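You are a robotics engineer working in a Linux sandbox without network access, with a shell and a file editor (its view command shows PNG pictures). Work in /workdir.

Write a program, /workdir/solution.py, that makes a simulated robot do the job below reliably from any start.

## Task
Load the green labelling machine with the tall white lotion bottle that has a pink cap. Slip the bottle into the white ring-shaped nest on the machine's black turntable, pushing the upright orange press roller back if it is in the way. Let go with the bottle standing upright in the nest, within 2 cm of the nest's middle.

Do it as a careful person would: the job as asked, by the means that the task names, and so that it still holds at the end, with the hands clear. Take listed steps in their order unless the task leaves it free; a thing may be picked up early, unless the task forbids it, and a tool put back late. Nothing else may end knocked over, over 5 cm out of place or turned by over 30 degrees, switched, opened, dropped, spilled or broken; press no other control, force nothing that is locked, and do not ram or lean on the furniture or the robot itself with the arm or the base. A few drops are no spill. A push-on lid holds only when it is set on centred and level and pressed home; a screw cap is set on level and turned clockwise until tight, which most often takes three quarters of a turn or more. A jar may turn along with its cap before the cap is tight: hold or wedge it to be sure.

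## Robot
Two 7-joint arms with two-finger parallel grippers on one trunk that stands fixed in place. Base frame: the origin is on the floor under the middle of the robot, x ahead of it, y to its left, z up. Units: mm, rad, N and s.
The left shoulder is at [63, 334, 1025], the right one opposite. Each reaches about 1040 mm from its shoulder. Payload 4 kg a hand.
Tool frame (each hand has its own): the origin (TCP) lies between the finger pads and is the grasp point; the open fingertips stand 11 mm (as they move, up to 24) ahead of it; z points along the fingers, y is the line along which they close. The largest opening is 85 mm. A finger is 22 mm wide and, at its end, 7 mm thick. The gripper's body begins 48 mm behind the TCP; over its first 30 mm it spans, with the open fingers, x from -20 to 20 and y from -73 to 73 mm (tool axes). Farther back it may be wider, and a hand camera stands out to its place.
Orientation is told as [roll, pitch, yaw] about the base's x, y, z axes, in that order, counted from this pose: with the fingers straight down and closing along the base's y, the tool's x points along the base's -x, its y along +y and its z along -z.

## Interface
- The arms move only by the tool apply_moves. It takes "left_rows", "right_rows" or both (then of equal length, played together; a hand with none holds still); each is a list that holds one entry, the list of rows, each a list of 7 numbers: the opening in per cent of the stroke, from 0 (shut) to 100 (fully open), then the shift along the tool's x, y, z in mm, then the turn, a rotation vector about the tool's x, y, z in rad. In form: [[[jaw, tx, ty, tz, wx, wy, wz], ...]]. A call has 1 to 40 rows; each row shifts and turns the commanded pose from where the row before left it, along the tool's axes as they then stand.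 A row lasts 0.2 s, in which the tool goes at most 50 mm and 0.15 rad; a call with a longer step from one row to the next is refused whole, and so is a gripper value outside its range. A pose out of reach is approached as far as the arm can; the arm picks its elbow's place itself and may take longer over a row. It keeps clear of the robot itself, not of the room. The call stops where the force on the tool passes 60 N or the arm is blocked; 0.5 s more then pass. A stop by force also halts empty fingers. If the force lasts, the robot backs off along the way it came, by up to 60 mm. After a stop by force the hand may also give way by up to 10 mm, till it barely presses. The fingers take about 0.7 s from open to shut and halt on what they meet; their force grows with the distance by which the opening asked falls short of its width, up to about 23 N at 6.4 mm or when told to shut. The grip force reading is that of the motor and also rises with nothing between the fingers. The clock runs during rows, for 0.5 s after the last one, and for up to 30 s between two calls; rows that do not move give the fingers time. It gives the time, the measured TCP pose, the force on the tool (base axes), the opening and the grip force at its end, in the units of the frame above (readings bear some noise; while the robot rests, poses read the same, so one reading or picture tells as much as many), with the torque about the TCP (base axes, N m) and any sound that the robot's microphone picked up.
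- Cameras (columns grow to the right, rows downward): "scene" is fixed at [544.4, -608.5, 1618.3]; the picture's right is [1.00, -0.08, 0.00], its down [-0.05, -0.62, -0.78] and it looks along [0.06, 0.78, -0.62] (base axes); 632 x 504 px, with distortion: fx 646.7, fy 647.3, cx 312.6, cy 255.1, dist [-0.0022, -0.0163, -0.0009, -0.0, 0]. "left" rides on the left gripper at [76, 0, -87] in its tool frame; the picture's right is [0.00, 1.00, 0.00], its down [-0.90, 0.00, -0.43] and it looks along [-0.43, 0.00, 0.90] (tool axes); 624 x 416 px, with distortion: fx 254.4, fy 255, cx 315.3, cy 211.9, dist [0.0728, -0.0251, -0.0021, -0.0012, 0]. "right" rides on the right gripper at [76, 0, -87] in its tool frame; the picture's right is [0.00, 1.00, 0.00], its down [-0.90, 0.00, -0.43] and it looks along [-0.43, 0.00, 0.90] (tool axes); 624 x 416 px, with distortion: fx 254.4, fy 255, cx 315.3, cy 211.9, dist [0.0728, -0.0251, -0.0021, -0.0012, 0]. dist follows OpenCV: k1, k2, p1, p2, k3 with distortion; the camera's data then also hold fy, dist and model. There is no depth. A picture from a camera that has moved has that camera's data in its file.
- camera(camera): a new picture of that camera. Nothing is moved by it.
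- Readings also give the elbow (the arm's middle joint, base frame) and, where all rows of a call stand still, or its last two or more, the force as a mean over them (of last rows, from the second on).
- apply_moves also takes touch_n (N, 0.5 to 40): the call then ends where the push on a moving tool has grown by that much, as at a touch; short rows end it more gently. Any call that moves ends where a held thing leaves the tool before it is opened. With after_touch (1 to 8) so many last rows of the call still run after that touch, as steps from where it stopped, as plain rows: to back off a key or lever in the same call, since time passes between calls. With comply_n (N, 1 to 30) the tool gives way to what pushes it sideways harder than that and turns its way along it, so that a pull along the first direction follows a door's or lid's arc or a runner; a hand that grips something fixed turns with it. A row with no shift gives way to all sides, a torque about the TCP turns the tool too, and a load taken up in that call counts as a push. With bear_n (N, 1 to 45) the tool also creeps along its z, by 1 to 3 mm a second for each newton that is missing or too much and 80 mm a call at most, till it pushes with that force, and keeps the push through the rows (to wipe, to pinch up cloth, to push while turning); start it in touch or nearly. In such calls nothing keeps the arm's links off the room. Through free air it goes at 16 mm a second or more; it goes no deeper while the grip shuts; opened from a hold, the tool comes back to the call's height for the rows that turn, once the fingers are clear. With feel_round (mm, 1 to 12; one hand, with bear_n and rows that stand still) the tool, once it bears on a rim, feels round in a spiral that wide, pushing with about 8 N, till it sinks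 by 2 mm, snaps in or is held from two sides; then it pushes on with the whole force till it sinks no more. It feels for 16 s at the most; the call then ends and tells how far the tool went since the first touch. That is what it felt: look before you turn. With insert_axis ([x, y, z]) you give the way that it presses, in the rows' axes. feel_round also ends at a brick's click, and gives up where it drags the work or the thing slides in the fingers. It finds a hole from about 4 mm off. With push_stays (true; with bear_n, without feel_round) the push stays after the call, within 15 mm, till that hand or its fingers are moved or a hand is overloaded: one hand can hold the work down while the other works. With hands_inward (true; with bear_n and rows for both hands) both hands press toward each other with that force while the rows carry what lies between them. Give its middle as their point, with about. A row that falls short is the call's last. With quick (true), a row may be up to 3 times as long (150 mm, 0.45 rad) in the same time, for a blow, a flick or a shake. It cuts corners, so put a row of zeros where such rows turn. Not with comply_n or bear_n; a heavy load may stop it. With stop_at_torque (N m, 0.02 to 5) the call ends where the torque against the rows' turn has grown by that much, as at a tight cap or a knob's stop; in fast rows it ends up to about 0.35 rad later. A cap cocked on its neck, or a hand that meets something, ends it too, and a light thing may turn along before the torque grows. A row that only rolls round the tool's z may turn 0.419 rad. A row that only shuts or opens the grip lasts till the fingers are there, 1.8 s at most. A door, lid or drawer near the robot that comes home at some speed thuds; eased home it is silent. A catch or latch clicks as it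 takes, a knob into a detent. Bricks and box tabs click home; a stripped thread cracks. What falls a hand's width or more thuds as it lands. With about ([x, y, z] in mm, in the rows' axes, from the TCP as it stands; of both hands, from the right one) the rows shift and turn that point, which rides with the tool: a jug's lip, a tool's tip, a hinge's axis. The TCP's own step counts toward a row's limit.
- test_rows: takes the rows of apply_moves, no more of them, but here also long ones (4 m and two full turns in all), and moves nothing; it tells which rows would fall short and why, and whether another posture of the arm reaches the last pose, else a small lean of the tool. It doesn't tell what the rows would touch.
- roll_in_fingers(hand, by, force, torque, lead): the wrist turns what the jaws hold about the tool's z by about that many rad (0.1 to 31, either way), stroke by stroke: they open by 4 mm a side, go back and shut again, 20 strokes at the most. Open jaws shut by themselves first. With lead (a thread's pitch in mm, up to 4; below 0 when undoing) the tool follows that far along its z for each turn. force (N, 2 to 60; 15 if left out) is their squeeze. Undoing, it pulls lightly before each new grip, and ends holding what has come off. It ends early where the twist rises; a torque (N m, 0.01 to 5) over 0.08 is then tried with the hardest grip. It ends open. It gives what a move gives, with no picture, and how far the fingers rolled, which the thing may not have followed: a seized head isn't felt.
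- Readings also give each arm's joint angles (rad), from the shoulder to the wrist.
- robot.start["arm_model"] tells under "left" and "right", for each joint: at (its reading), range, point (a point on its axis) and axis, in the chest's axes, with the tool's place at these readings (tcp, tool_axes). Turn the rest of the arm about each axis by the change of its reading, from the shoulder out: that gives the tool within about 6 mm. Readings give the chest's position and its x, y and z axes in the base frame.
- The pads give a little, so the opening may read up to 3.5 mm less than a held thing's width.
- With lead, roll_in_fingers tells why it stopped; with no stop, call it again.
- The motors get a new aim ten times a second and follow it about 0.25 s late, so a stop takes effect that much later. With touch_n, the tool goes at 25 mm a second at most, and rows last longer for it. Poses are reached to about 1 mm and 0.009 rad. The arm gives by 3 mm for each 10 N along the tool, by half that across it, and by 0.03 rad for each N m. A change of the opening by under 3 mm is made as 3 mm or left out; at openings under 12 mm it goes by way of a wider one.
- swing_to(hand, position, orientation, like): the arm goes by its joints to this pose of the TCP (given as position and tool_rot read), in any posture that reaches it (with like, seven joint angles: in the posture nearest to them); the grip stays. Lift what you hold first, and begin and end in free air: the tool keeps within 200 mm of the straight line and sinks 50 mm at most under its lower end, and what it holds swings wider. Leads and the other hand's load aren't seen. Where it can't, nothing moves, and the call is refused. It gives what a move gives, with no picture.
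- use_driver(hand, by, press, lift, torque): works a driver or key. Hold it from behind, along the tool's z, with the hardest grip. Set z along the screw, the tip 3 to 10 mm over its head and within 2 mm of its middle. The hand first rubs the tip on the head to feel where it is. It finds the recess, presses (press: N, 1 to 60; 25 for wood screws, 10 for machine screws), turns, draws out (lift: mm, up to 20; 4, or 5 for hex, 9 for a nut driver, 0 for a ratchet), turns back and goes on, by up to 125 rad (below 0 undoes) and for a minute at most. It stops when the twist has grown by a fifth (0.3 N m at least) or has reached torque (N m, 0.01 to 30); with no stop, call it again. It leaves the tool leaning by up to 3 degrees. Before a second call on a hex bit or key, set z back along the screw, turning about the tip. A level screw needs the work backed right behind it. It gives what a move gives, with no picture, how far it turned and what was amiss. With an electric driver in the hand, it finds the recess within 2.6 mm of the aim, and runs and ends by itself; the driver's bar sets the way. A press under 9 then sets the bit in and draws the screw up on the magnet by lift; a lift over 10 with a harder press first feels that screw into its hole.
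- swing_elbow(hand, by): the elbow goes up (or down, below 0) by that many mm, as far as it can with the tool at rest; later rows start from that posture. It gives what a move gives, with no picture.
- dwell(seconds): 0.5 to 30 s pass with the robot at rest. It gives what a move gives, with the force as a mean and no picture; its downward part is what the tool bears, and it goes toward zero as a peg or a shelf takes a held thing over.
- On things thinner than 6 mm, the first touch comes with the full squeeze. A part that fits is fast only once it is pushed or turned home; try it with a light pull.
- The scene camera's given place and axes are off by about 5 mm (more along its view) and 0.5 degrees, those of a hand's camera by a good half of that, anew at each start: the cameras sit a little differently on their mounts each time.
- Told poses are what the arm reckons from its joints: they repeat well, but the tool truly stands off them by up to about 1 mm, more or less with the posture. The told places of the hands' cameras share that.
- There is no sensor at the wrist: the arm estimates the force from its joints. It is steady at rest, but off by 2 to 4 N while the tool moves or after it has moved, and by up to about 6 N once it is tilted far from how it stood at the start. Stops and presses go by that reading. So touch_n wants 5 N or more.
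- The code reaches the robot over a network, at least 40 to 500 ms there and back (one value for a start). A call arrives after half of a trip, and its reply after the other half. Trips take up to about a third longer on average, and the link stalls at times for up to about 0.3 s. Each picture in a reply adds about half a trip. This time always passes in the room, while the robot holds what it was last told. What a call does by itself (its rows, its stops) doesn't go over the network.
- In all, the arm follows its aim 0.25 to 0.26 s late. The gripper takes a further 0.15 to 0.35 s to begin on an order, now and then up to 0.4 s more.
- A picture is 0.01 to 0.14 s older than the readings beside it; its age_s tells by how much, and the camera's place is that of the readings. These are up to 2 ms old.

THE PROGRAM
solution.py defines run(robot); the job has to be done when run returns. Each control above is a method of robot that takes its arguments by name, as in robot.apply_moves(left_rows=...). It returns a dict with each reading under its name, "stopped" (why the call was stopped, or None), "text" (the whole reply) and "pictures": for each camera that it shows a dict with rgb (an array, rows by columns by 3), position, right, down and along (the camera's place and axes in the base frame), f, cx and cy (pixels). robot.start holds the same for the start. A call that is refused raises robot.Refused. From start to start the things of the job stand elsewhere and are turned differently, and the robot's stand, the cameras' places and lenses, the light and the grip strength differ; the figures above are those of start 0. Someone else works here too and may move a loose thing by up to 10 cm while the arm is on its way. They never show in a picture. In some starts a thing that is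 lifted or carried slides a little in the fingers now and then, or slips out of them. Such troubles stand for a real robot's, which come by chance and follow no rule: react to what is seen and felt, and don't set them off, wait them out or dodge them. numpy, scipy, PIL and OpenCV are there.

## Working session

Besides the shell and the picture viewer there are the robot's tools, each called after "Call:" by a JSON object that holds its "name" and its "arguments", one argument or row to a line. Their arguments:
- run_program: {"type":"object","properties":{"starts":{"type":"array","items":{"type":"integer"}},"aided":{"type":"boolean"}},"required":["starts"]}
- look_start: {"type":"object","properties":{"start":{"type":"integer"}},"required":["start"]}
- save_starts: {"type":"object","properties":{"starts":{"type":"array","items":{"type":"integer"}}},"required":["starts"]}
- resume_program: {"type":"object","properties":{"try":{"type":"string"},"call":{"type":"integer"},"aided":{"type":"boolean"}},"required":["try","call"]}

Start 0 reads:
time_s: 0.0
left_position: [326.0, 188.0, 1206.1]
left_tool_rot: [0.0, 0.0, 0.0]
left_contact_force: [0.0, 0.0, 0.0]
left_wrist_torque: [0.0, 0.0, 0.0]
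left_width: 85.2
left_grip_force: 0.1
left_joint angles: [0.684, -0.017, 0.194, 1.363, 0.003, 1.796, 2.651]
left_elbow: [59.1, 338.0, 1446.1]
right_position: [344.2, -151.8, 1182.1]
right_tool_rot: [0.0, 0.0, 0.0]
right_contact_force: [0.0, 0.0, 0.0]
right_wrist_torque: [0.0, 0.0, 0.0]
right_width: 85.2
right_grip_force: 0.0
right_joint angles: [0.466, 0.061, -0.098, 1.361, 0.005, 1.719, 2.578]
right_elbow: [85.1, -324.0, 1445.1]
chest position: [0.1, -0.0, 1024.8]
chest axes: [[1.0, 0.0, 0.0], [0.0, 1.0, 0.0], [0.0, 0.0, 1.0]]
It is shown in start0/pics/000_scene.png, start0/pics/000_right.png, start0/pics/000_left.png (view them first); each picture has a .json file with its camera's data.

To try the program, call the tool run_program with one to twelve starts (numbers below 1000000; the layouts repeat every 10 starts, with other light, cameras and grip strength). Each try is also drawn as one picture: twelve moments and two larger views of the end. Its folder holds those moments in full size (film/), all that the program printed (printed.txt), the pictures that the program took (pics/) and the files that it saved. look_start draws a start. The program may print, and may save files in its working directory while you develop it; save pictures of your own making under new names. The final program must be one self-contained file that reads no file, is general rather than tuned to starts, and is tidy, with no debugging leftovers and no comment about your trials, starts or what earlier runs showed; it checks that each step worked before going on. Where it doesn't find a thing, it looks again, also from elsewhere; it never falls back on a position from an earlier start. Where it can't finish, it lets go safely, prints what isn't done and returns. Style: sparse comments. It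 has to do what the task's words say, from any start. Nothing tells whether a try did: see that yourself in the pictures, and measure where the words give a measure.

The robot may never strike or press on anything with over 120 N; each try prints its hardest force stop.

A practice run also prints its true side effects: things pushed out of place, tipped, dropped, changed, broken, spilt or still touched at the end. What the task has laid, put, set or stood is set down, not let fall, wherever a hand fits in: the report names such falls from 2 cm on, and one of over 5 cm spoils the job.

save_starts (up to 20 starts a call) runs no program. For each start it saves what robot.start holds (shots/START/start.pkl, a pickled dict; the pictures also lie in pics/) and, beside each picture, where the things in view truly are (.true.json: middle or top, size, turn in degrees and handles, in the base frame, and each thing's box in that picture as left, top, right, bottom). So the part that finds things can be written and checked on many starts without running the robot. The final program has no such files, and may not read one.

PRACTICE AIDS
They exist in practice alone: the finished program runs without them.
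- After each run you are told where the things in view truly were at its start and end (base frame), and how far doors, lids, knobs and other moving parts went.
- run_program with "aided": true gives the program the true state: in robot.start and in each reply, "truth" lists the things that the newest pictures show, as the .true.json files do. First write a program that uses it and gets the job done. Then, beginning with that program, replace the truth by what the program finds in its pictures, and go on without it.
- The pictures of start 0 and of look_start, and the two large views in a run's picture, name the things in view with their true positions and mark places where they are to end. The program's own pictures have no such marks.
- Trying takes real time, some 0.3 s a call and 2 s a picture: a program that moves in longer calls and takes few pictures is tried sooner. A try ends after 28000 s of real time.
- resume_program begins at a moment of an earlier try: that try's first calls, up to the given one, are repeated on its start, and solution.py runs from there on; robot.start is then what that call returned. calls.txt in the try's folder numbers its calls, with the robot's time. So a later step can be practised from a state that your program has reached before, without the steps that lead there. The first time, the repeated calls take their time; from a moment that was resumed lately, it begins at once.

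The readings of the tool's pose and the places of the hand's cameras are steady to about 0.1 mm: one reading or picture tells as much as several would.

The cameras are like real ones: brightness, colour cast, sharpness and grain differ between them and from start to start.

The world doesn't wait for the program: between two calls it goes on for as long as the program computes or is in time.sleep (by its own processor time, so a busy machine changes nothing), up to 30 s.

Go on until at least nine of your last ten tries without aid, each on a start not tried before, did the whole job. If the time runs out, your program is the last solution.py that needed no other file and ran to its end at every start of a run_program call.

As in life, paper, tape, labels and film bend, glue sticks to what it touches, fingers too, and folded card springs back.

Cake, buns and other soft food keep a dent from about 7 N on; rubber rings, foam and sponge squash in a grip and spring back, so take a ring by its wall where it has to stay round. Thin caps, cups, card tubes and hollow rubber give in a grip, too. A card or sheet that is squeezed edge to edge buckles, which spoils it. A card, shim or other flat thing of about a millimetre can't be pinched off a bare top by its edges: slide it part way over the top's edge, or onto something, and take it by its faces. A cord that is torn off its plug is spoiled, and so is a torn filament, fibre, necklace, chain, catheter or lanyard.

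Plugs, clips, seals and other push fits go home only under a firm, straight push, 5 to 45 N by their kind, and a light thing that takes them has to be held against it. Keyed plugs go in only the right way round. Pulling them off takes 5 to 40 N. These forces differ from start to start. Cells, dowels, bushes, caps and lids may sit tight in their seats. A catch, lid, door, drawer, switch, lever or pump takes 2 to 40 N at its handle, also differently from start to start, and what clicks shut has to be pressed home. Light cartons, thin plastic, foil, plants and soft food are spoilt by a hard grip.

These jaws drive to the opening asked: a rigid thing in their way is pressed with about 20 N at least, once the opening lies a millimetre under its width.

```bash
cd /workdir; ls -laR . | head -50; cat start0/pics/*.json; nproc; python3 -c "import cv2,scipy,numpy;print(cv2.__version__,scipy.__version__,numpy.__version__)"
```

```text
.:
total 16
drwxr-xr-x  4 agent agent 4096 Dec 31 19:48 .
drwxr-xr-x 22 root  root  4096 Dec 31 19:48 ..
drwxr-xr-x  2 agent agent 4096 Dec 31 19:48 pics
drwxr-xr-x  3 agent agent 4096 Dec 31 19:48 start0

./pics:
total 8
drwxr-xr-x 2 agent agent 4096 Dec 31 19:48 .
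drwxr-xr-x 4 agent agent 4096 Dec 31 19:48 ..

./start0:
total 12
drwxr-xr-x 3 agent agent 4096 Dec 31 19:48 .
drwxr-xr-x 4 agent agent 4096 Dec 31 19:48 ..
drwxr-xr-x 2 agent agent 4096 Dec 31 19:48 pics

./start0/pics:
total 1120
drwxr-xr-x 2 agent agent   4096 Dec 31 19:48 .
drwxr-xr-x 3 agent agent   4096 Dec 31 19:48 ..
-rw-r--r-- 1 agent agent    273 Jan  1  1970 000_left.json
-rw-r--r-- 1 agent agent 363414 Jan  1  1970 000_left.png
-rw-r--r-- 1 agent agent    274 Jan  1  1970 000_right.json
-rw-r--r-- 1 agent agent 353022 Jan  1  1970 000_right.png
-rw-r--r-- 1 agent agent    273 Jan  1  1970 000_scene.json
-rw-r--r-- 1 agent agent 405130 Jan  1  1970 000_scene.png
{"position": [250.5, 188.2, 1292.5], "right": [-0.0012, 1.0, 0.0007], "down": [0.9028, 0.0009, 0.4303], "along": [0.4303, 0.0012, -0.9028], "f": 254.4, "cx": 315.3, "cy": 211.9, "fy": 255.0, "dist": [0.0728, -0.0251, -0.0021, -0.0012, 0], "model": "radial", "age_s": 0.025}{"position": [267.2, -152.0, 1269.7], "right": [-0.0008, 1.0, 0.0006], "down": [0.9026, 0.0005, 0.4304], "along": [0.4304, 0.0008, -0.9026], "f": 254.4, "cx": 315.3, "cy": 211.9, "fy": 255.0, "dist": [0.0728, -0.0251, -0.0021, -0.0012, 0], "model": "radial", "age_s": 0.022}{"position": [544.4, -608.5, 1618.3], "right": [0.9965, -0.0831, 0.0], "down": [-0.0519, -0.6228, -0.7806], "along": [0.0649, 0.7779, -0.625], "f": 646.7, "cx": 312.6, "cy": 255.1, "fy": 647.3, "dist": [-0.0022, -0.0163, -0.0009, -0.0, 0], "model": "radial", "age_s": 0.07}2
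4.12.0 1.16.1 2.3.5
```

View /workdir/start0/pics/000_scene.png

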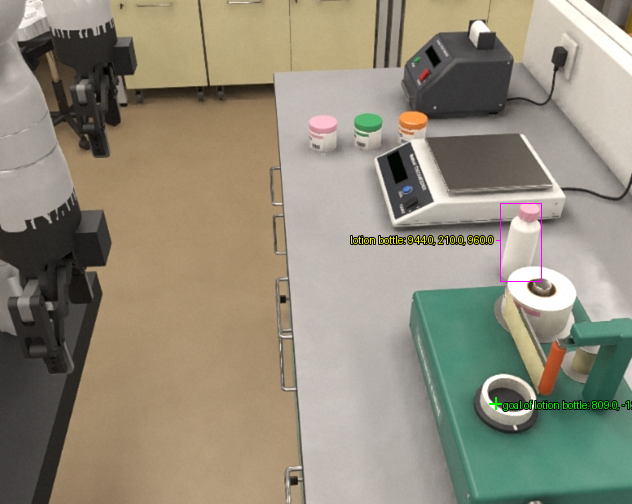

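View /workdir/start0/pics/000_right.png

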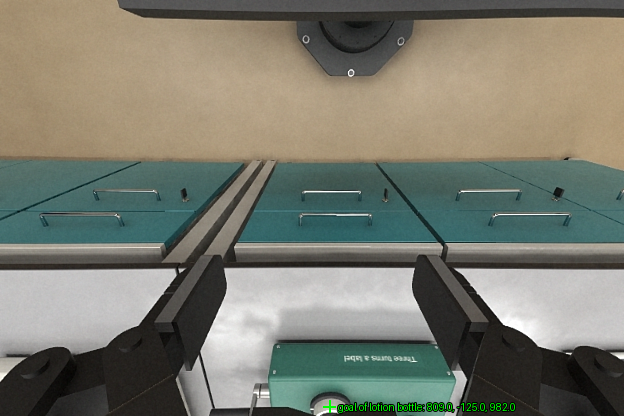

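View /workdir/start0/pics/000_left.png

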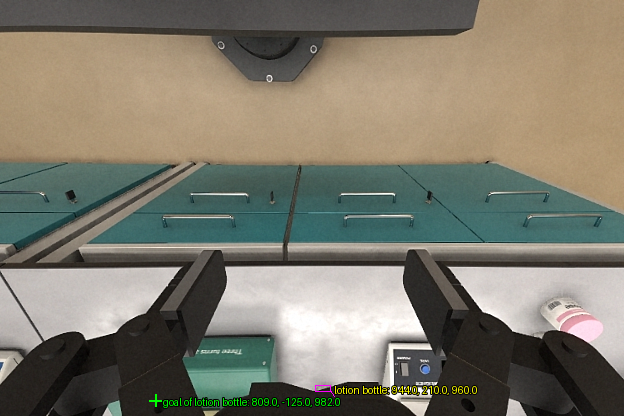

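Call:
{"name": "save_starts", "arguments": {
  "starts": [0,1,2,3,4,5,6,7,8,9,10,11,12,13,14,15,16,17,18,19]
}}

```text
shots/0: start.pkl, pics/000_scene.true.json, pics/000_right.true.json, pics/000_left.true.json
shots/1: start.pkl, pics/000_scene.true.json, pics/000_right.true.json, pics/000_left.true.json
shots/2: start.pkl, pics/000_scene.true.json, pics/000_right.true.json, pics/000_left.true.json
shots/3: start.pkl, pics/000_scene.true.json, pics/000_right.true.json, pics/000_left.true.json
shots/4: start.pkl, pics/000_scene.true.json, pics/000_right.true.json, pics/000_left.true.json
shots/5: start.pkl, pics/000_scene.true.json, pics/000_right.true.json, pics/000_left.true.json
shots/6: start.pkl, pics/000_scene.true.json, pics/000_right.true.json, pics/000_left.true.json
shots/7: start.pkl, pics/000_scene.true.json, pics/000_right.true.json, pics/000_left.true.json
shots/8: start.pkl, pics/000_scene.true.json, pics/000_right.true.json, pics/000_left.true.json
shots/9: start.pkl, pics/000_scene.true.json, pics/000_right.true.json, pics/000_left.true.json
shots/10: start.pkl, pics/000_scene.true.json, pics/000_right.true.json, pics/000_left.true.json
shots/11: start.pkl, pics/000_scene.true.json, pics/000_right.true.json, pics/000_left.true.json
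shots/12: start.pkl, pics/000_scene.true.json, pics/000_right.true.json, pics/000_left.true.json
shots/13: start.pkl, pics/000_scene.true.json, pics/000_right.true.json, pics/000_left.true.json
shots/14: start.pkl, pics/000_scene.true.json, pics/000_right.true.json, pics/000_left.true.json
shots/15: start.pkl, pics/000_scene.true.json, pics/000_right.true.json, pics/000_left.true.json
shots/16: start.pkl, pics/000_scene.true.json, pics/000_right.true.json, pics/000_left.true.json
shots/17: start.pkl, pics/000_scene.true.json, pics/000_right.true.json, pics/000_left.true.json
shots/18: start.pkl, pics/000_scene.true.json, pics/000_right.true.json, pics/000_left.true.json
shots/19: start.pkl, pics/000_scene.true.json, pics/000_right.true.json, pics/000_left.true.json
```

Call:
{"name": "look_start", "arguments": {
  "start": 1
}}

```text
time_s: 0.0
left_position: [329.1, 553.6, 1182.2]
left_tool_rot: [0.0, -0.002, 0.0]
left_contact_force: [0.0, 0.0, 0.0]
left_wrist_torque: [0.0, 0.0, 0.0]
left_width: 85.3
left_grip_force: 0.0
left_joint angles: [-0.157, 0.091, 0.62, 1.342, -0.054, 1.724, -2.375]
left_elbow: [100.0, 343.1, 1443.0]
right_position: [348.9, -139.4, 1225.9]
right_tool_rot: [0.0, 0.0, 0.002]
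right_contact_force: [0.0, 0.0, 0.0]
right_wrist_torque: [0.0, 0.0, 0.0]
right_width: 85.3
right_grip_force: 0.1
right_joint angles: [0.538, 0.11, -0.051, 1.162, 0.005, 1.869, 2.557]
right_elbow: [102.0, -311.0, 1443.0]
chest position: [0.0, 0.0, 1024.6]
chest axes: [[1.0, 0.0, 0.0], [0.0, 1.0, 0.0], [0.0, 0.0, 1.0]]
pictures: runs/002_start1/pics/000_scene.png, runs/002_start1/pics/000_right.png, runs/002_start1/pics/000_left.png
```

```bash
cd /workdir; ls shots/0 shots/0/pics; for i in 0 1 2 3 4 5 6 7 8 9 10; do echo $i; cat shots/$i/pics/000_scene.true.json; echo; done; python3 -c "
import pickle
d=pickle.load(open('shots/0/start.pkl','rb'))
for k,v in d.items():
    if k!='pictures': print(k,':',v)
for k,v in d['pictures'].items(): print(k,{a:(b if a!='rgb' else b.shape) for a,b in v.items()})
"
```

```text
shots/0:
pics
start.pkl

shots/0/pics:
000_left.json
000_left.png
000_left.true.json
000_right.json
000_right.png
000_right.true.json
000_scene.json
000_scene.png
000_scene.true.json
0
{"time_s": 0.0, "things": [{"name": "lotion bottle", "centre": [944.0, 210.0, 960.0], "size": [46.0, 46.0, 140.0], "yaw": 65.0, "tilt": 0, "foot_top_z": [890.0, 1030.0], "box": [500, 203, 541, 281]}, {"name": "bottle labeller turntable nest", "top": [809.0, -125.0, 982.0], "size": [50.0, 50.0], "yaw": -90.0}]}
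1
{"time_s": 0.0, "things": [{"name": "lotion bottle", "centre": [703.0, 135.0, 960.0], "size": [46.0, 46.0, 140.0], "yaw": -66.0, "tilt": 0, "foot_top_z": [890.0, 1030.0], "box": [444, 292, 481, 364]}, {"name": "bottle labeller turntable nest", "top": [759.0, -225.0, 982.0], "size": [50.0, 50.0], "yaw": -90.0}, {"name": "cream pot", "centre": [609.0, 580.0, 921.0], "size": [62.0, 62.0, 62.0], "yaw": -90.0, "tilt": 0, "foot_top_z": [890.0, 951.0], "box": [544, 271, 581, 310]}]}
2
{"time_s": 0.0, "things": [{"name": "lotion bottle", "centre": [844.0, 218.0, 960.0], "size": [46.0, 46.0, 140.0], "yaw": -164.0, "tilt": 0, "foot_top_z": [890.0, 1030.0], "box": [453, 193, 494, 279]}, {"name": "bottle labeller turntable nest", "top": [809.0, -125.0, 982.0], "size": [50.0, 50.0], "yaw": -90.0}]}
3
{"time_s": 0.0, "things": [{"name": "lotion bottle", "centre": [666.0, 180.0, 960.0], "size": [46.0, 46.0, 140.0], "yaw": -30.0, "tilt": 0, "foot_top_z": [890.0, 1030.0], "box": [341, 240, 372, 324]}, {"name": "bottle labeller turntable nest", "top": [859.0, -125.0, 982.0], "size": [50.0, 50.0], "yaw": -90.0}]}
4
{"time_s": 0.0, "things": [{"name": "lotion bottle", "centre": [724.0, 156.0, 960.0], "size": [46.0, 46.0, 140.0], "yaw": 44.0, "tilt": 0, "foot_top_z": [890.0, 1030.0], "box": [420, 261, 450, 328]}, {"name": "bottle labeller turntable nest", "top": [809.0, -175.0, 982.0], "size": [50.0, 50.0], "yaw": -90.0}, {"name": "cream pot", "centre": [659.0, 630.0, 921.0], "size": [62.0, 62.0, 62.0], "yaw": -90.0, "tilt": 0, "foot_top_z": [890.0, 951.0], "box": [472, 170, 500, 204]}]}
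5
{"time_s": 0.0, "things": [{"name": "lotion bottle", "centre": [640.0, 1.0, 960.0], "size": [46.0, 46.0, 140.0], "yaw": -48.0, "tilt": 0, "foot_top_z": [890.0, 1030.0], "box": [384, 252, 425, 346]}, {"name": "bottle labeller turntable nest", "top": [809.0, -125.0, 982.0], "size": [50.0, 50.0], "yaw": -90.0}]}
6
{"time_s": 0.0, "things": [{"name": "lotion bottle", "centre": [776.0, 158.0, 960.0], "size": [46.0, 46.0, 140.0], "yaw": 61.0, "tilt": 0, "foot_top_z": [890.0, 1030.0], "box": [466, 229, 507, 310]}, {"name": "bottle labeller turntable nest", "top": [809.0, -225.0, 982.0], "size": [50.0, 50.0], "yaw": -90.0}]}
7
{"time_s": 0.0, "things": [{"name": "lotion bottle", "centre": [638.0, -61.0, 960.0], "size": [46.0, 46.0, 140.0], "yaw": 52.0, "tilt": 0, "foot_top_z": [890.0, 1030.0], "box": [361, 272, 401, 381]}, {"name": "bottle labeller turntable nest", "top": [809.0, -225.0, 982.0], "size": [50.0, 50.0], "yaw": -90.0}]}
8
{"time_s": 0.0, "things": [{"name": "lotion bottle", "centre": [815.0, 141.0, 960.0], "size": [46.0, 46.0, 140.0], "yaw": 70.0, "tilt": 0, "foot_top_z": [890.0, 1030.0], "box": [141, 391, 200, 512]}, {"name": "bottle labeller turntable nest", "top": [759.0, -125.0, 982.0], "size": [50.0, 50.0], "yaw": -90.0}]}
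9
{"time_s": 0.0, "things": [{"name": "lotion bottle", "centre": [595.0, -57.0, 960.0], "size": [46.0, 46.0, 140.0], "yaw": -171.0, "tilt": 0, "foot_top_z": [890.0, 1030.0], "box": [317, 253, 353, 351]}, {"name": "bottle labeller turntable nest", "top": [809.0, -225.0, 982.0], "size": [50.0, 50.0], "yaw": -90.0}]}
10
{"time_s": 0.0, "things": [{"name": "lotion bottle", "centre": [944.0, 210.0, 960.0], "size": [46.0, 46.0, 140.0], "yaw": 65.0, "tilt": 0, "foot_top_z": [890.0, 1030.0], "box": [486, 246, 529, 320]}, {"name": "bottle labeller turntable nest", "top": [809.0, -125.0, 982.0], "size": [50.0, 50.0], "yaw": -90.0}]}
stopped : None
text : time_s: 0.0
left_position: [326.0, 188.0, 1206.1]
left_tool_rot: [0.0, 0.0, 0.0]
left_contact_force: [0.0, 0.0, 0.0]
left_wrist_torque: [0.0, 0.0, 0.0]
left_width: 85.2
left_grip_force: 0.1
left_joint angles: [0.684, -0.017, 0.194, 1.363, 0.003, 1.796, 2.651]
left_elbow: [59.1, 338.0, 1446.1]
right_position: [344.2, -151.8, 1182.1]
right_tool_rot: [0.0, 0.0, 0.0]
right_contact_force: [0.0, 0.0, 0.0]
right_wrist_torque: [0.0, 0.0, 0.0]
right_width: 85.2
right_grip_force: 0.0
right_joint angles: [0.466, 0.061, -0.098, 1.361, 0.005, 1.719, 2.578]
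right_elbow: [85.1, -324.0, 1445.1]
chest position: [0.1, -0.0, 1024.8]
chest axes: [[1.0, 0.0, 0.0], [0.0, 1.0, 0.0], [0.0, 0.0, 1.0]]
time_s : 0.0
left_position : [326.0, 188.0, 1206.1]
left_tool_rot : [0.0, 0.0, 0.0]
left_contact_force : [0.0, 0.0, 0.0]
left_wrist_torque : [0.0, 0.0, 0.0]
left_width : 85.2
left_grip_force : 0.1
left_joint angles : [0.684, -0.017, 0.194, 1.363, 0.003, 1.796, 2.651]
left_elbow : [59.1, 338.0, 1446.1]
right_position : [344.2, -151.8, 1182.1]
right_tool_rot : [0.0, 0.0, 0.0]
right_contact_force : [0.0, 0.0, 0.0]
right_wrist_torque : [0.0, 0.0, 0.0]
right_width : 85.2
right_grip_force : 0.0
right_joint angles : [0.466, 0.061, -0.098, 1.361, 0.005, 1.719, 2.578]
right_elbow : [85.1, -324.0, 1445.1]
chest position : [0.1, -0.0, 1024.8]
chest axes : [[1.0, 0.0, 0.0], [0.0, 1.0, 0.0], [0.0, 0.0, 1.0]]
arm_model : {'left': {'at': [0.68469, -0.01728, 0.19391, 1.36345, 0.00367, 1.79542, 2.65116], 'range': [[-3.05433, 3.05433], [-2.19911, 2.19911], [-3.05433, 3.05433], [0.03491, 2.53073], [-3.05433, 3.05433], [-2.04204, 2.04204], [-3.05433, 3.05433]], 'point': [[60.0, 330.0, -128.4], [63.4, 334.2, 0.0], [64.6, 341.4, 210.3], [58.8, 338.1, 420.7], [235.1, 236.8, 467.1], [326.1, 188.1, 490.7], [326.0, 188.0, 323.2]], 'axis': [[0.0, 0.0, -1.0], [0.6325, 0.7746, 0.0], [-0.0134, 0.011, 0.9999], [0.4713, 0.882, -0.0033], [0.8602, -0.4589, 0.2225], [0.4706, 0.8824, 0.0003], [-0.0002, 0.0004, -1.0]], 'slides': [False, False, False, False, False, False, False], 'tcp': [326.0, 188.0, 181.2], 'tool_axes': [[-1.0, -0.0005, 0.0002], [-0.0005, 1.0, 0.0004], [-0.0002, 0.0004, -1.0]]}, 'right': {'at': [0.46565, 0.06109, -0.09826, 1.36066, 0.00593, 1.71985, 2.57837], 'range': [[-3.05433, 3.05433], [-2.19911, 2.19911], [-3.05433, 3.05433], [0.03491, 2.53073], [-3.05433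, 3.05433], [-2.04204, 2.04204], [-3.05433, 3.05433]], 'point': [[60.0, -330.0, -128.4], [62.4, -334.8, 0.0], [76.8, -334.7, 210.0], [84.8, -323.6, 420.0], [255.7, -208.2, 451.1], [344.2, -152.1, 466.8], [344.2, -152.0, 299.4]], 'axis': [[0.0, 0.0, 1.0], [-0.4491, 0.8935, 0.0], [-0.0546, -0.0274, -0.9981], [-0.5344, 0.8452, 0.006], [-0.8363, -0.5277, -0.1487], [-0.5337, 0.8457, 0.0001], [-0.0001, -0.0002, 1.0]], 'slides': [False, False, False, False, False, False, False], 'tcp': [344.2, -151.9, 157.3], 'tool_axes': [[-1.0, 0.0003, -0.0001], [0.0003, 1.0, 0.0002], [0.0001, 0.0002, -1.0]]}}
scene {'position': array([ 544.4, -608.5, 1618.3]), 'right': array([ 0.9965, -0.0831,  0.    ]), 'down': array([-0.0519, -0.6228, -0.7806]), 'along': array([ 0.0649,  0.7779, -0.625 ]), 'f': 646.7, 'cx': 312.6, 'cy': 255.1, 'fy': 647.3, 'dist': array([-0.0022, -0.0163, -0.0009, -0.    ,  0.    ]), 'model': 'radial', 'age_s': 0.07, 'rgb': (504, 632, 3)}
right {'position': array([ 267.2, -152. , 1269.7]), 'right': array([-8.e-04,  1.e+00,  6.e-04]), 'down': array([9.026e-01, 5.000e-04, 4.304e-01]), 'along': array([ 4.304e-01,  8.000e-04, -9.026e-01]), 'f': 254.4, 'cx': 315.3, 'cy': 211.9, 'fy': 255.0, 'dist': array([ 0.0728, -0.0251, -0.0021, -0.0012,  0.    ]), 'model': 'radial', 'age_s': 0.022, 'rgb': (416, 624, 3)}
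left {'position': array([ 250.5,  188.2, 1292.5]), 'right': array([-1.2e-03,  1.0e+00,  7.0e-04]), 'down': array([9.028e-01, 9.000e-04, 4.303e-01]), 'along': array([ 0.4303,  0.0012, -0.9028]), 'f': 254.4, 'cx': 315.3, 'cy': 211.9, 'fy': 255.0, 'dist': array([ 0.0728, -0.0251, -0.0021, -0.0012,  0.    ]), 'model': 'radial', 'age_s': 0.025, 'rgb': (416, 624, 3)}
```

```bash
cd /workdir; python3 -c "
import cv2,numpy as np,pickle
for k in range(0,4):
  ims=[]
  for i in range(k*6,min(20,k*6+6)):
    d=pickle.load(open(f'shots/{i}/start.pkl','rb'))
    im=d['pictures']['scene']['rgb'][:,:,::-1].copy()
    print(i,im.shape,d['pictures']['scene']['position'],d['left_position'],d['right_position'])
    im=cv2.resize(im,(632,504))
    cv2.putText(im,str(i),(10,30),0,1,(0,0,255),2)
    ims.append(im)
  while len(ims)<6: ims.append(ims[0]*0)
  cv2.imwrite(f'pics/m{k}.png',np.vstack([np.hstack(ims[:3]),np.hstack(ims[3:])]))
"
```

```text
0 (504, 632, 3) [ 544.4 -608.5 1618.3] [326.0, 188.0, 1206.1] [344.2, -151.8, 1182.1]
1 (504, 632, 3) [1175.5 -532.5 1291.2] [329.1, 553.6, 1182.2] [348.9, -139.4, 1225.9]
2 (504, 632, 3) [ 649.5 -575.7 1621.5] [337.2, 167.7, 1181.8] [363.1, -95.0, 1181.6]
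3 (504, 632, 3) [ 747.4 -648.  1476.9] [306.4, 578.9, 1182.2] [357.7, -117.8, 1182.4]
4 (504, 632, 3) [1034.6 -804.7 1823. ] [317.6, 566.7, 1182.5] [352.6, -128.3, 1222.3]
5 (504, 632, 3) [1092.9 -448.2 1532.7] [352.2, 132.2, 1181.5] [325.0, -188.9, 1244.2]
6 (504, 632, 3) [1037.6 -544.5 1581.2] [341.8, 157.0, 1181.8] [397.0, -232.1, 1182.4]
7 (504, 632, 3) [ 843.3 -782.6 1410.8] [455.9, 58.0, 1182.4] [326.2, -186.3, 1242.2]
8 (504, 632, 3) [1041.4  593.8 1251.7] [346.3, 146.8, 1181.6] [347.5, -143.9, 1181.9]
9 (504, 632, 3) [ 769.9 -719.8 1560.5] [362.3, 100.6, 1224.5] [329.5, -180.3, 1182.1]
10 (504, 632, 3) [ 946.2 -547.8 1611.5] [337.2, 168.3, 1204.7] [353.2, -130.1, 1182.1]
11 (504, 632, 3) [ 881.5 1153.9 1876.8] [328.8, 554.1, 1182.1] [397.2, -233.2, 1182.2]
12 (504, 632, 3) [ 657.1 -553.8 1641.3] [350.7, 135.6, 1182.0] [357.4, -116.8, 1182.2]
13 (504, 632, 3) [1088.1 -520.8 1451.5] [306.1, 578.7, 1219.0] [347.0, -145.8, 1182.1]
14 (504, 632, 3) [ -21.1 -669.3 1894.5] [317.4, 567.1, 1181.9] [337.8, -165.6, 1220.9]
15 (504, 632, 3) [1191.  -487.5 1251.3] [362.5, 102.7, 1181.9] [331.1, -179.7, 1182.2]
16 (504, 632, 3) [ 132.7 -752.7 1958.2] [324.5, 558.8, 1182.0] [353.9, -127.2, 1182.2]
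17 (504, 632, 3) [1308.5 -769.2 1683.8] [370.8, 64.6, 1182.0] [398.0, -229.1, 1182.5]
18 (504, 632, 3) [ 713.7 -572.3 1610.1] [349.2, 140.0, 1181.9] [338.8, -163.9, 1182.0]
19 (504, 632, 3) [ 725.7 -788.1 1464.3] [359.9, 111.3, 1182.4] [306.5, -218.8, 1218.1]
```

View /workdir/pics/m0.png

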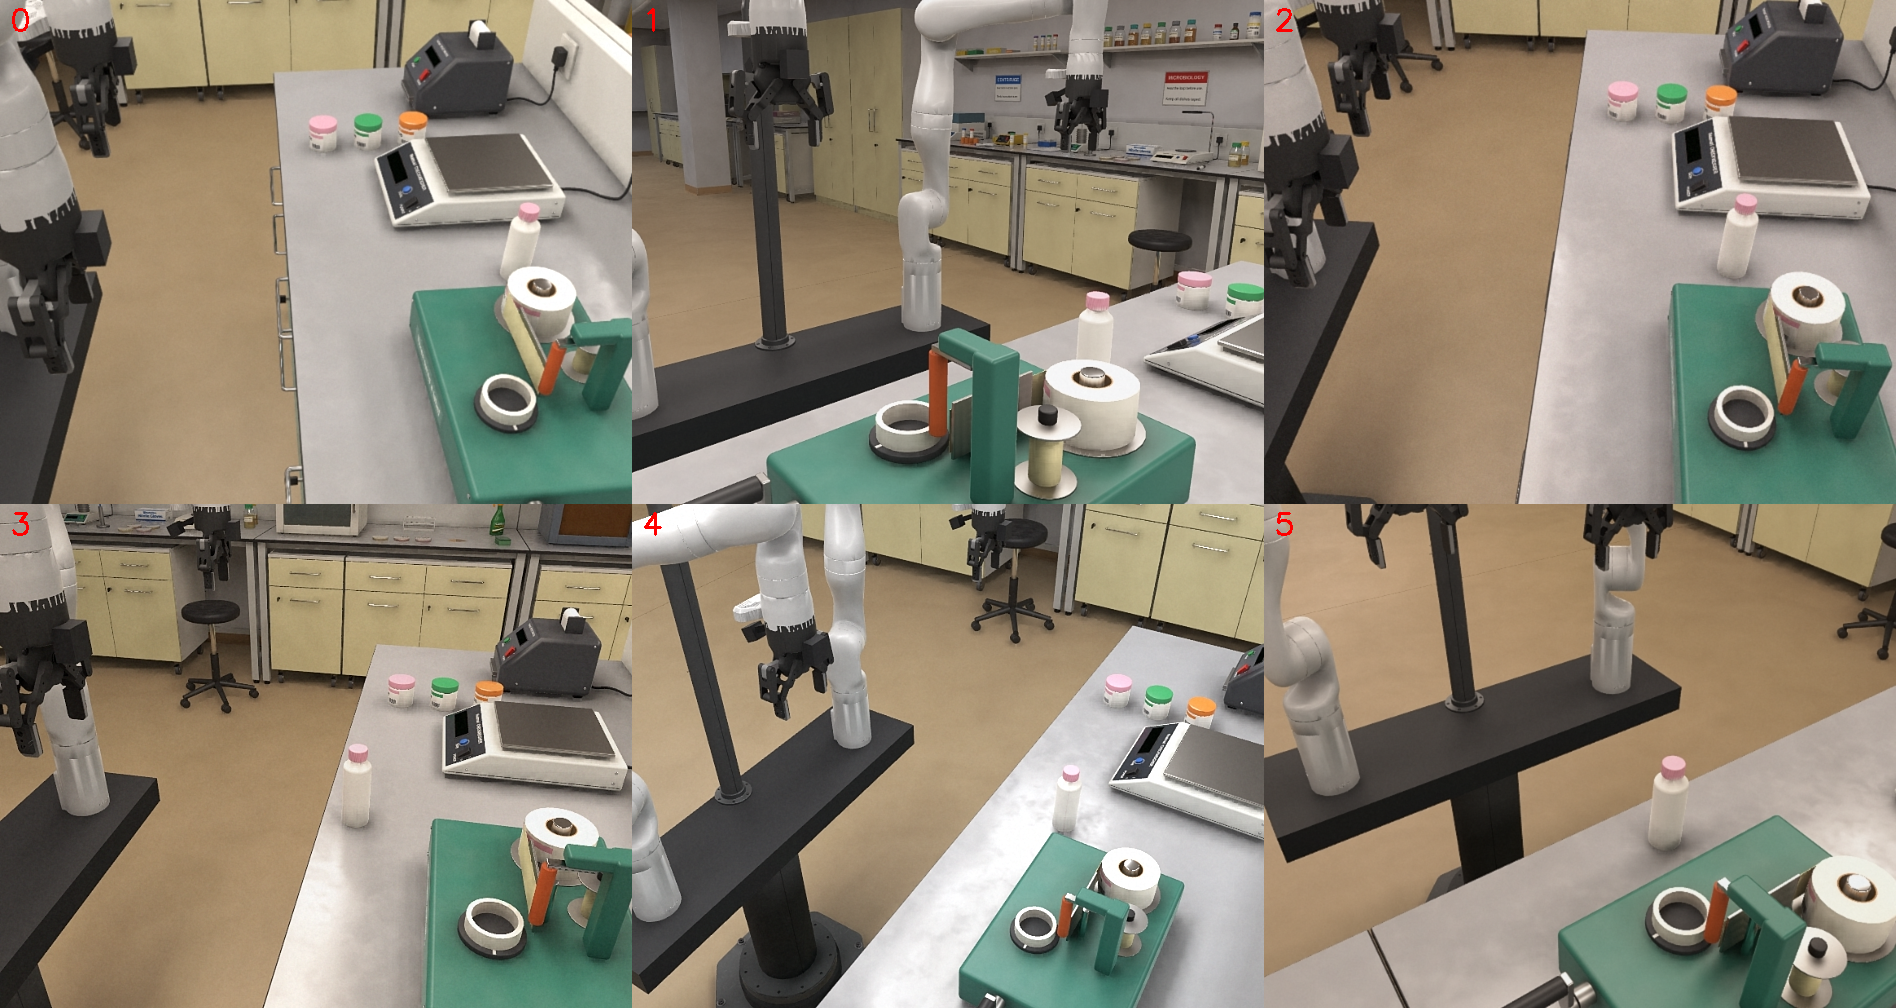

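View /workdir/pics/m1.png

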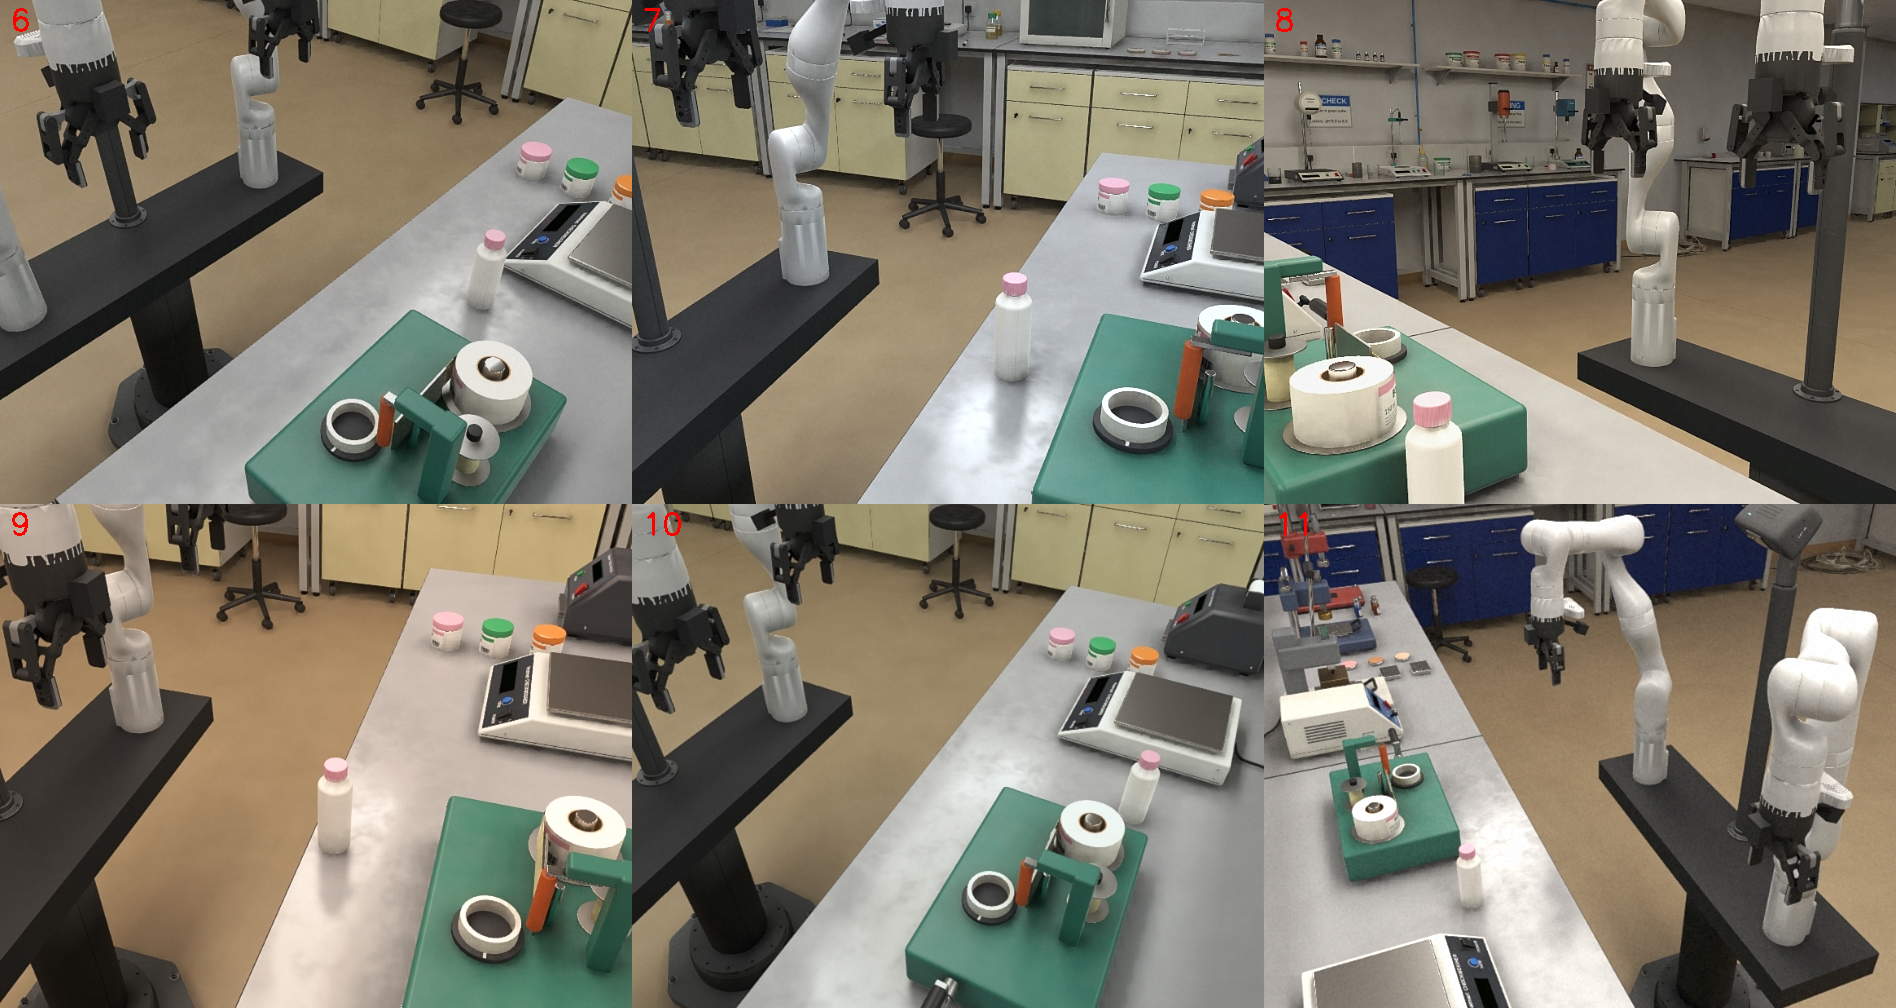

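View /workdir/pics/m2.png

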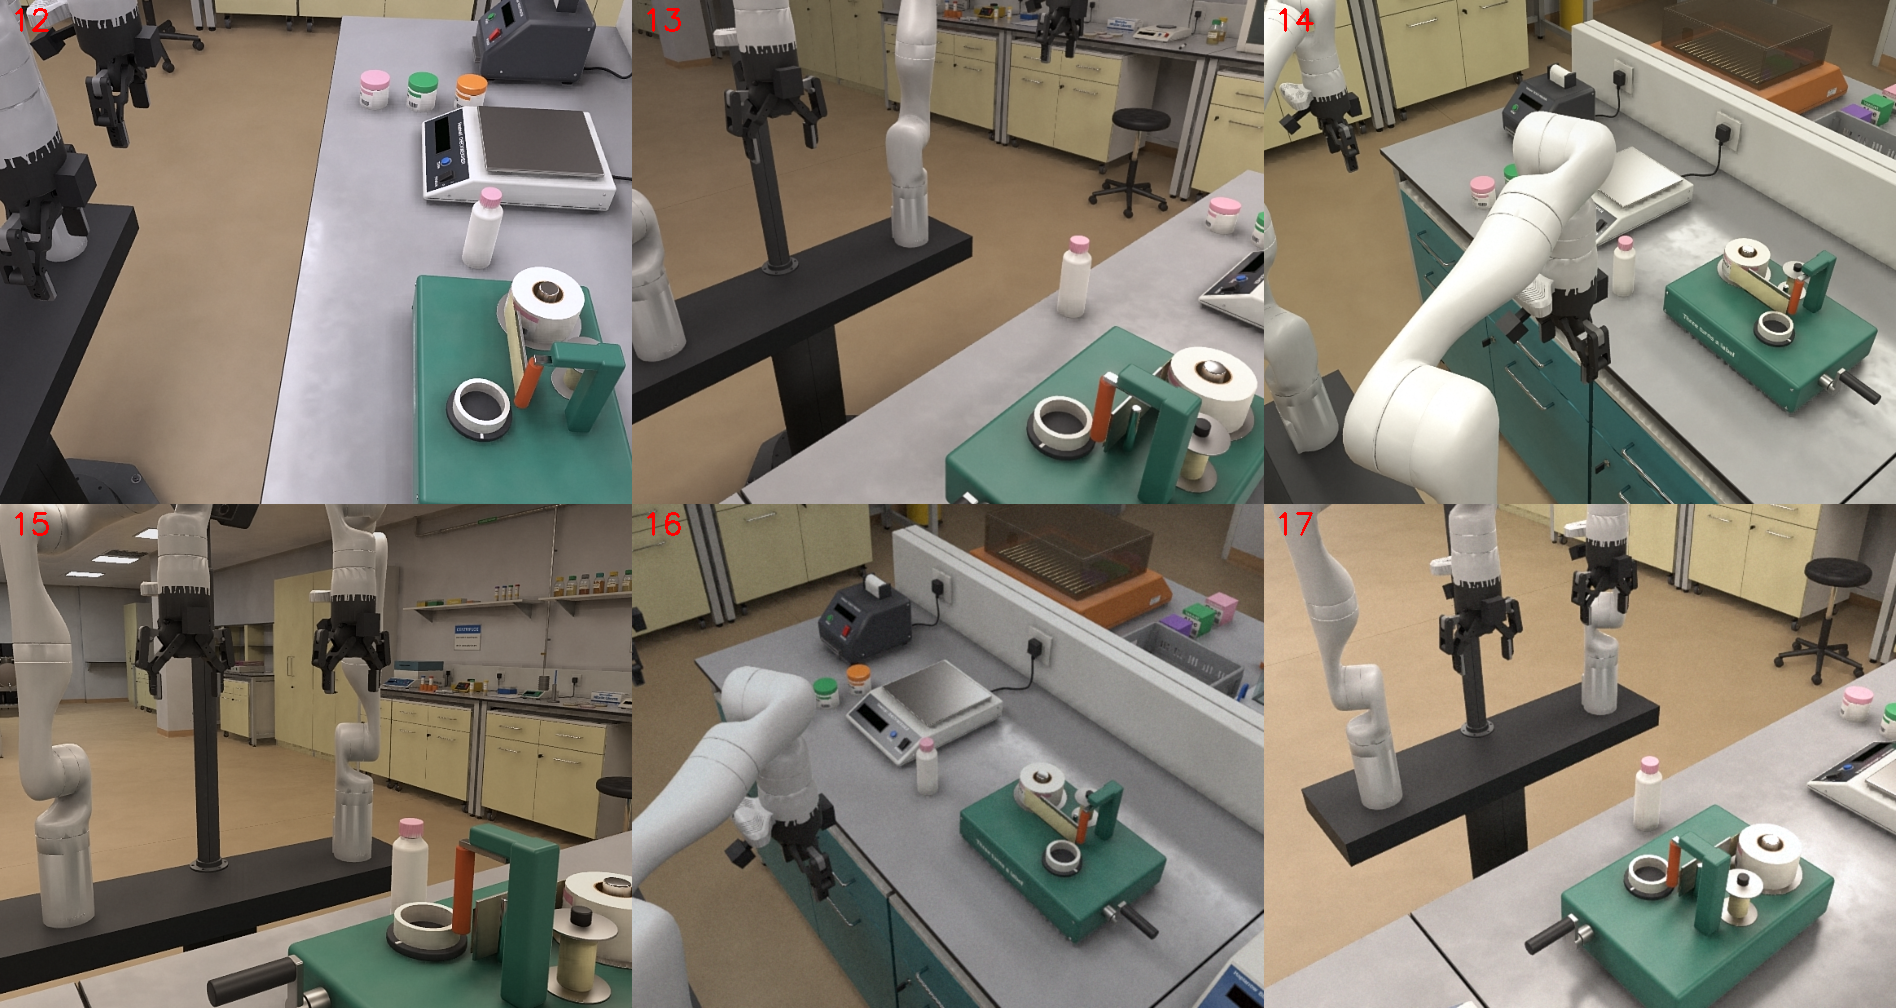

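```bash
cd /workdir; python3 -c "
import cv2,numpy as np,pickle
def g(i): return pickle.load(open(f'shots/{i}/start.pkl','rb'))['pictures']['scene']['rgb'][:,:,::-1]
cr=[(15,380,300),(7,430,290),(8,0,230),(3,430,300)]
ims=[cv2.resize(g(i)[y:y+200,x:x+200],(700,700),interpolation=cv2.INTER_CUBIC) for i,x,y in cr]
cv2.imwrite('pics/z.png',np.vstack([np.hstack(ims[:2]),np.hstack(ims[2:])]))
"
```

```text
(no output)
```

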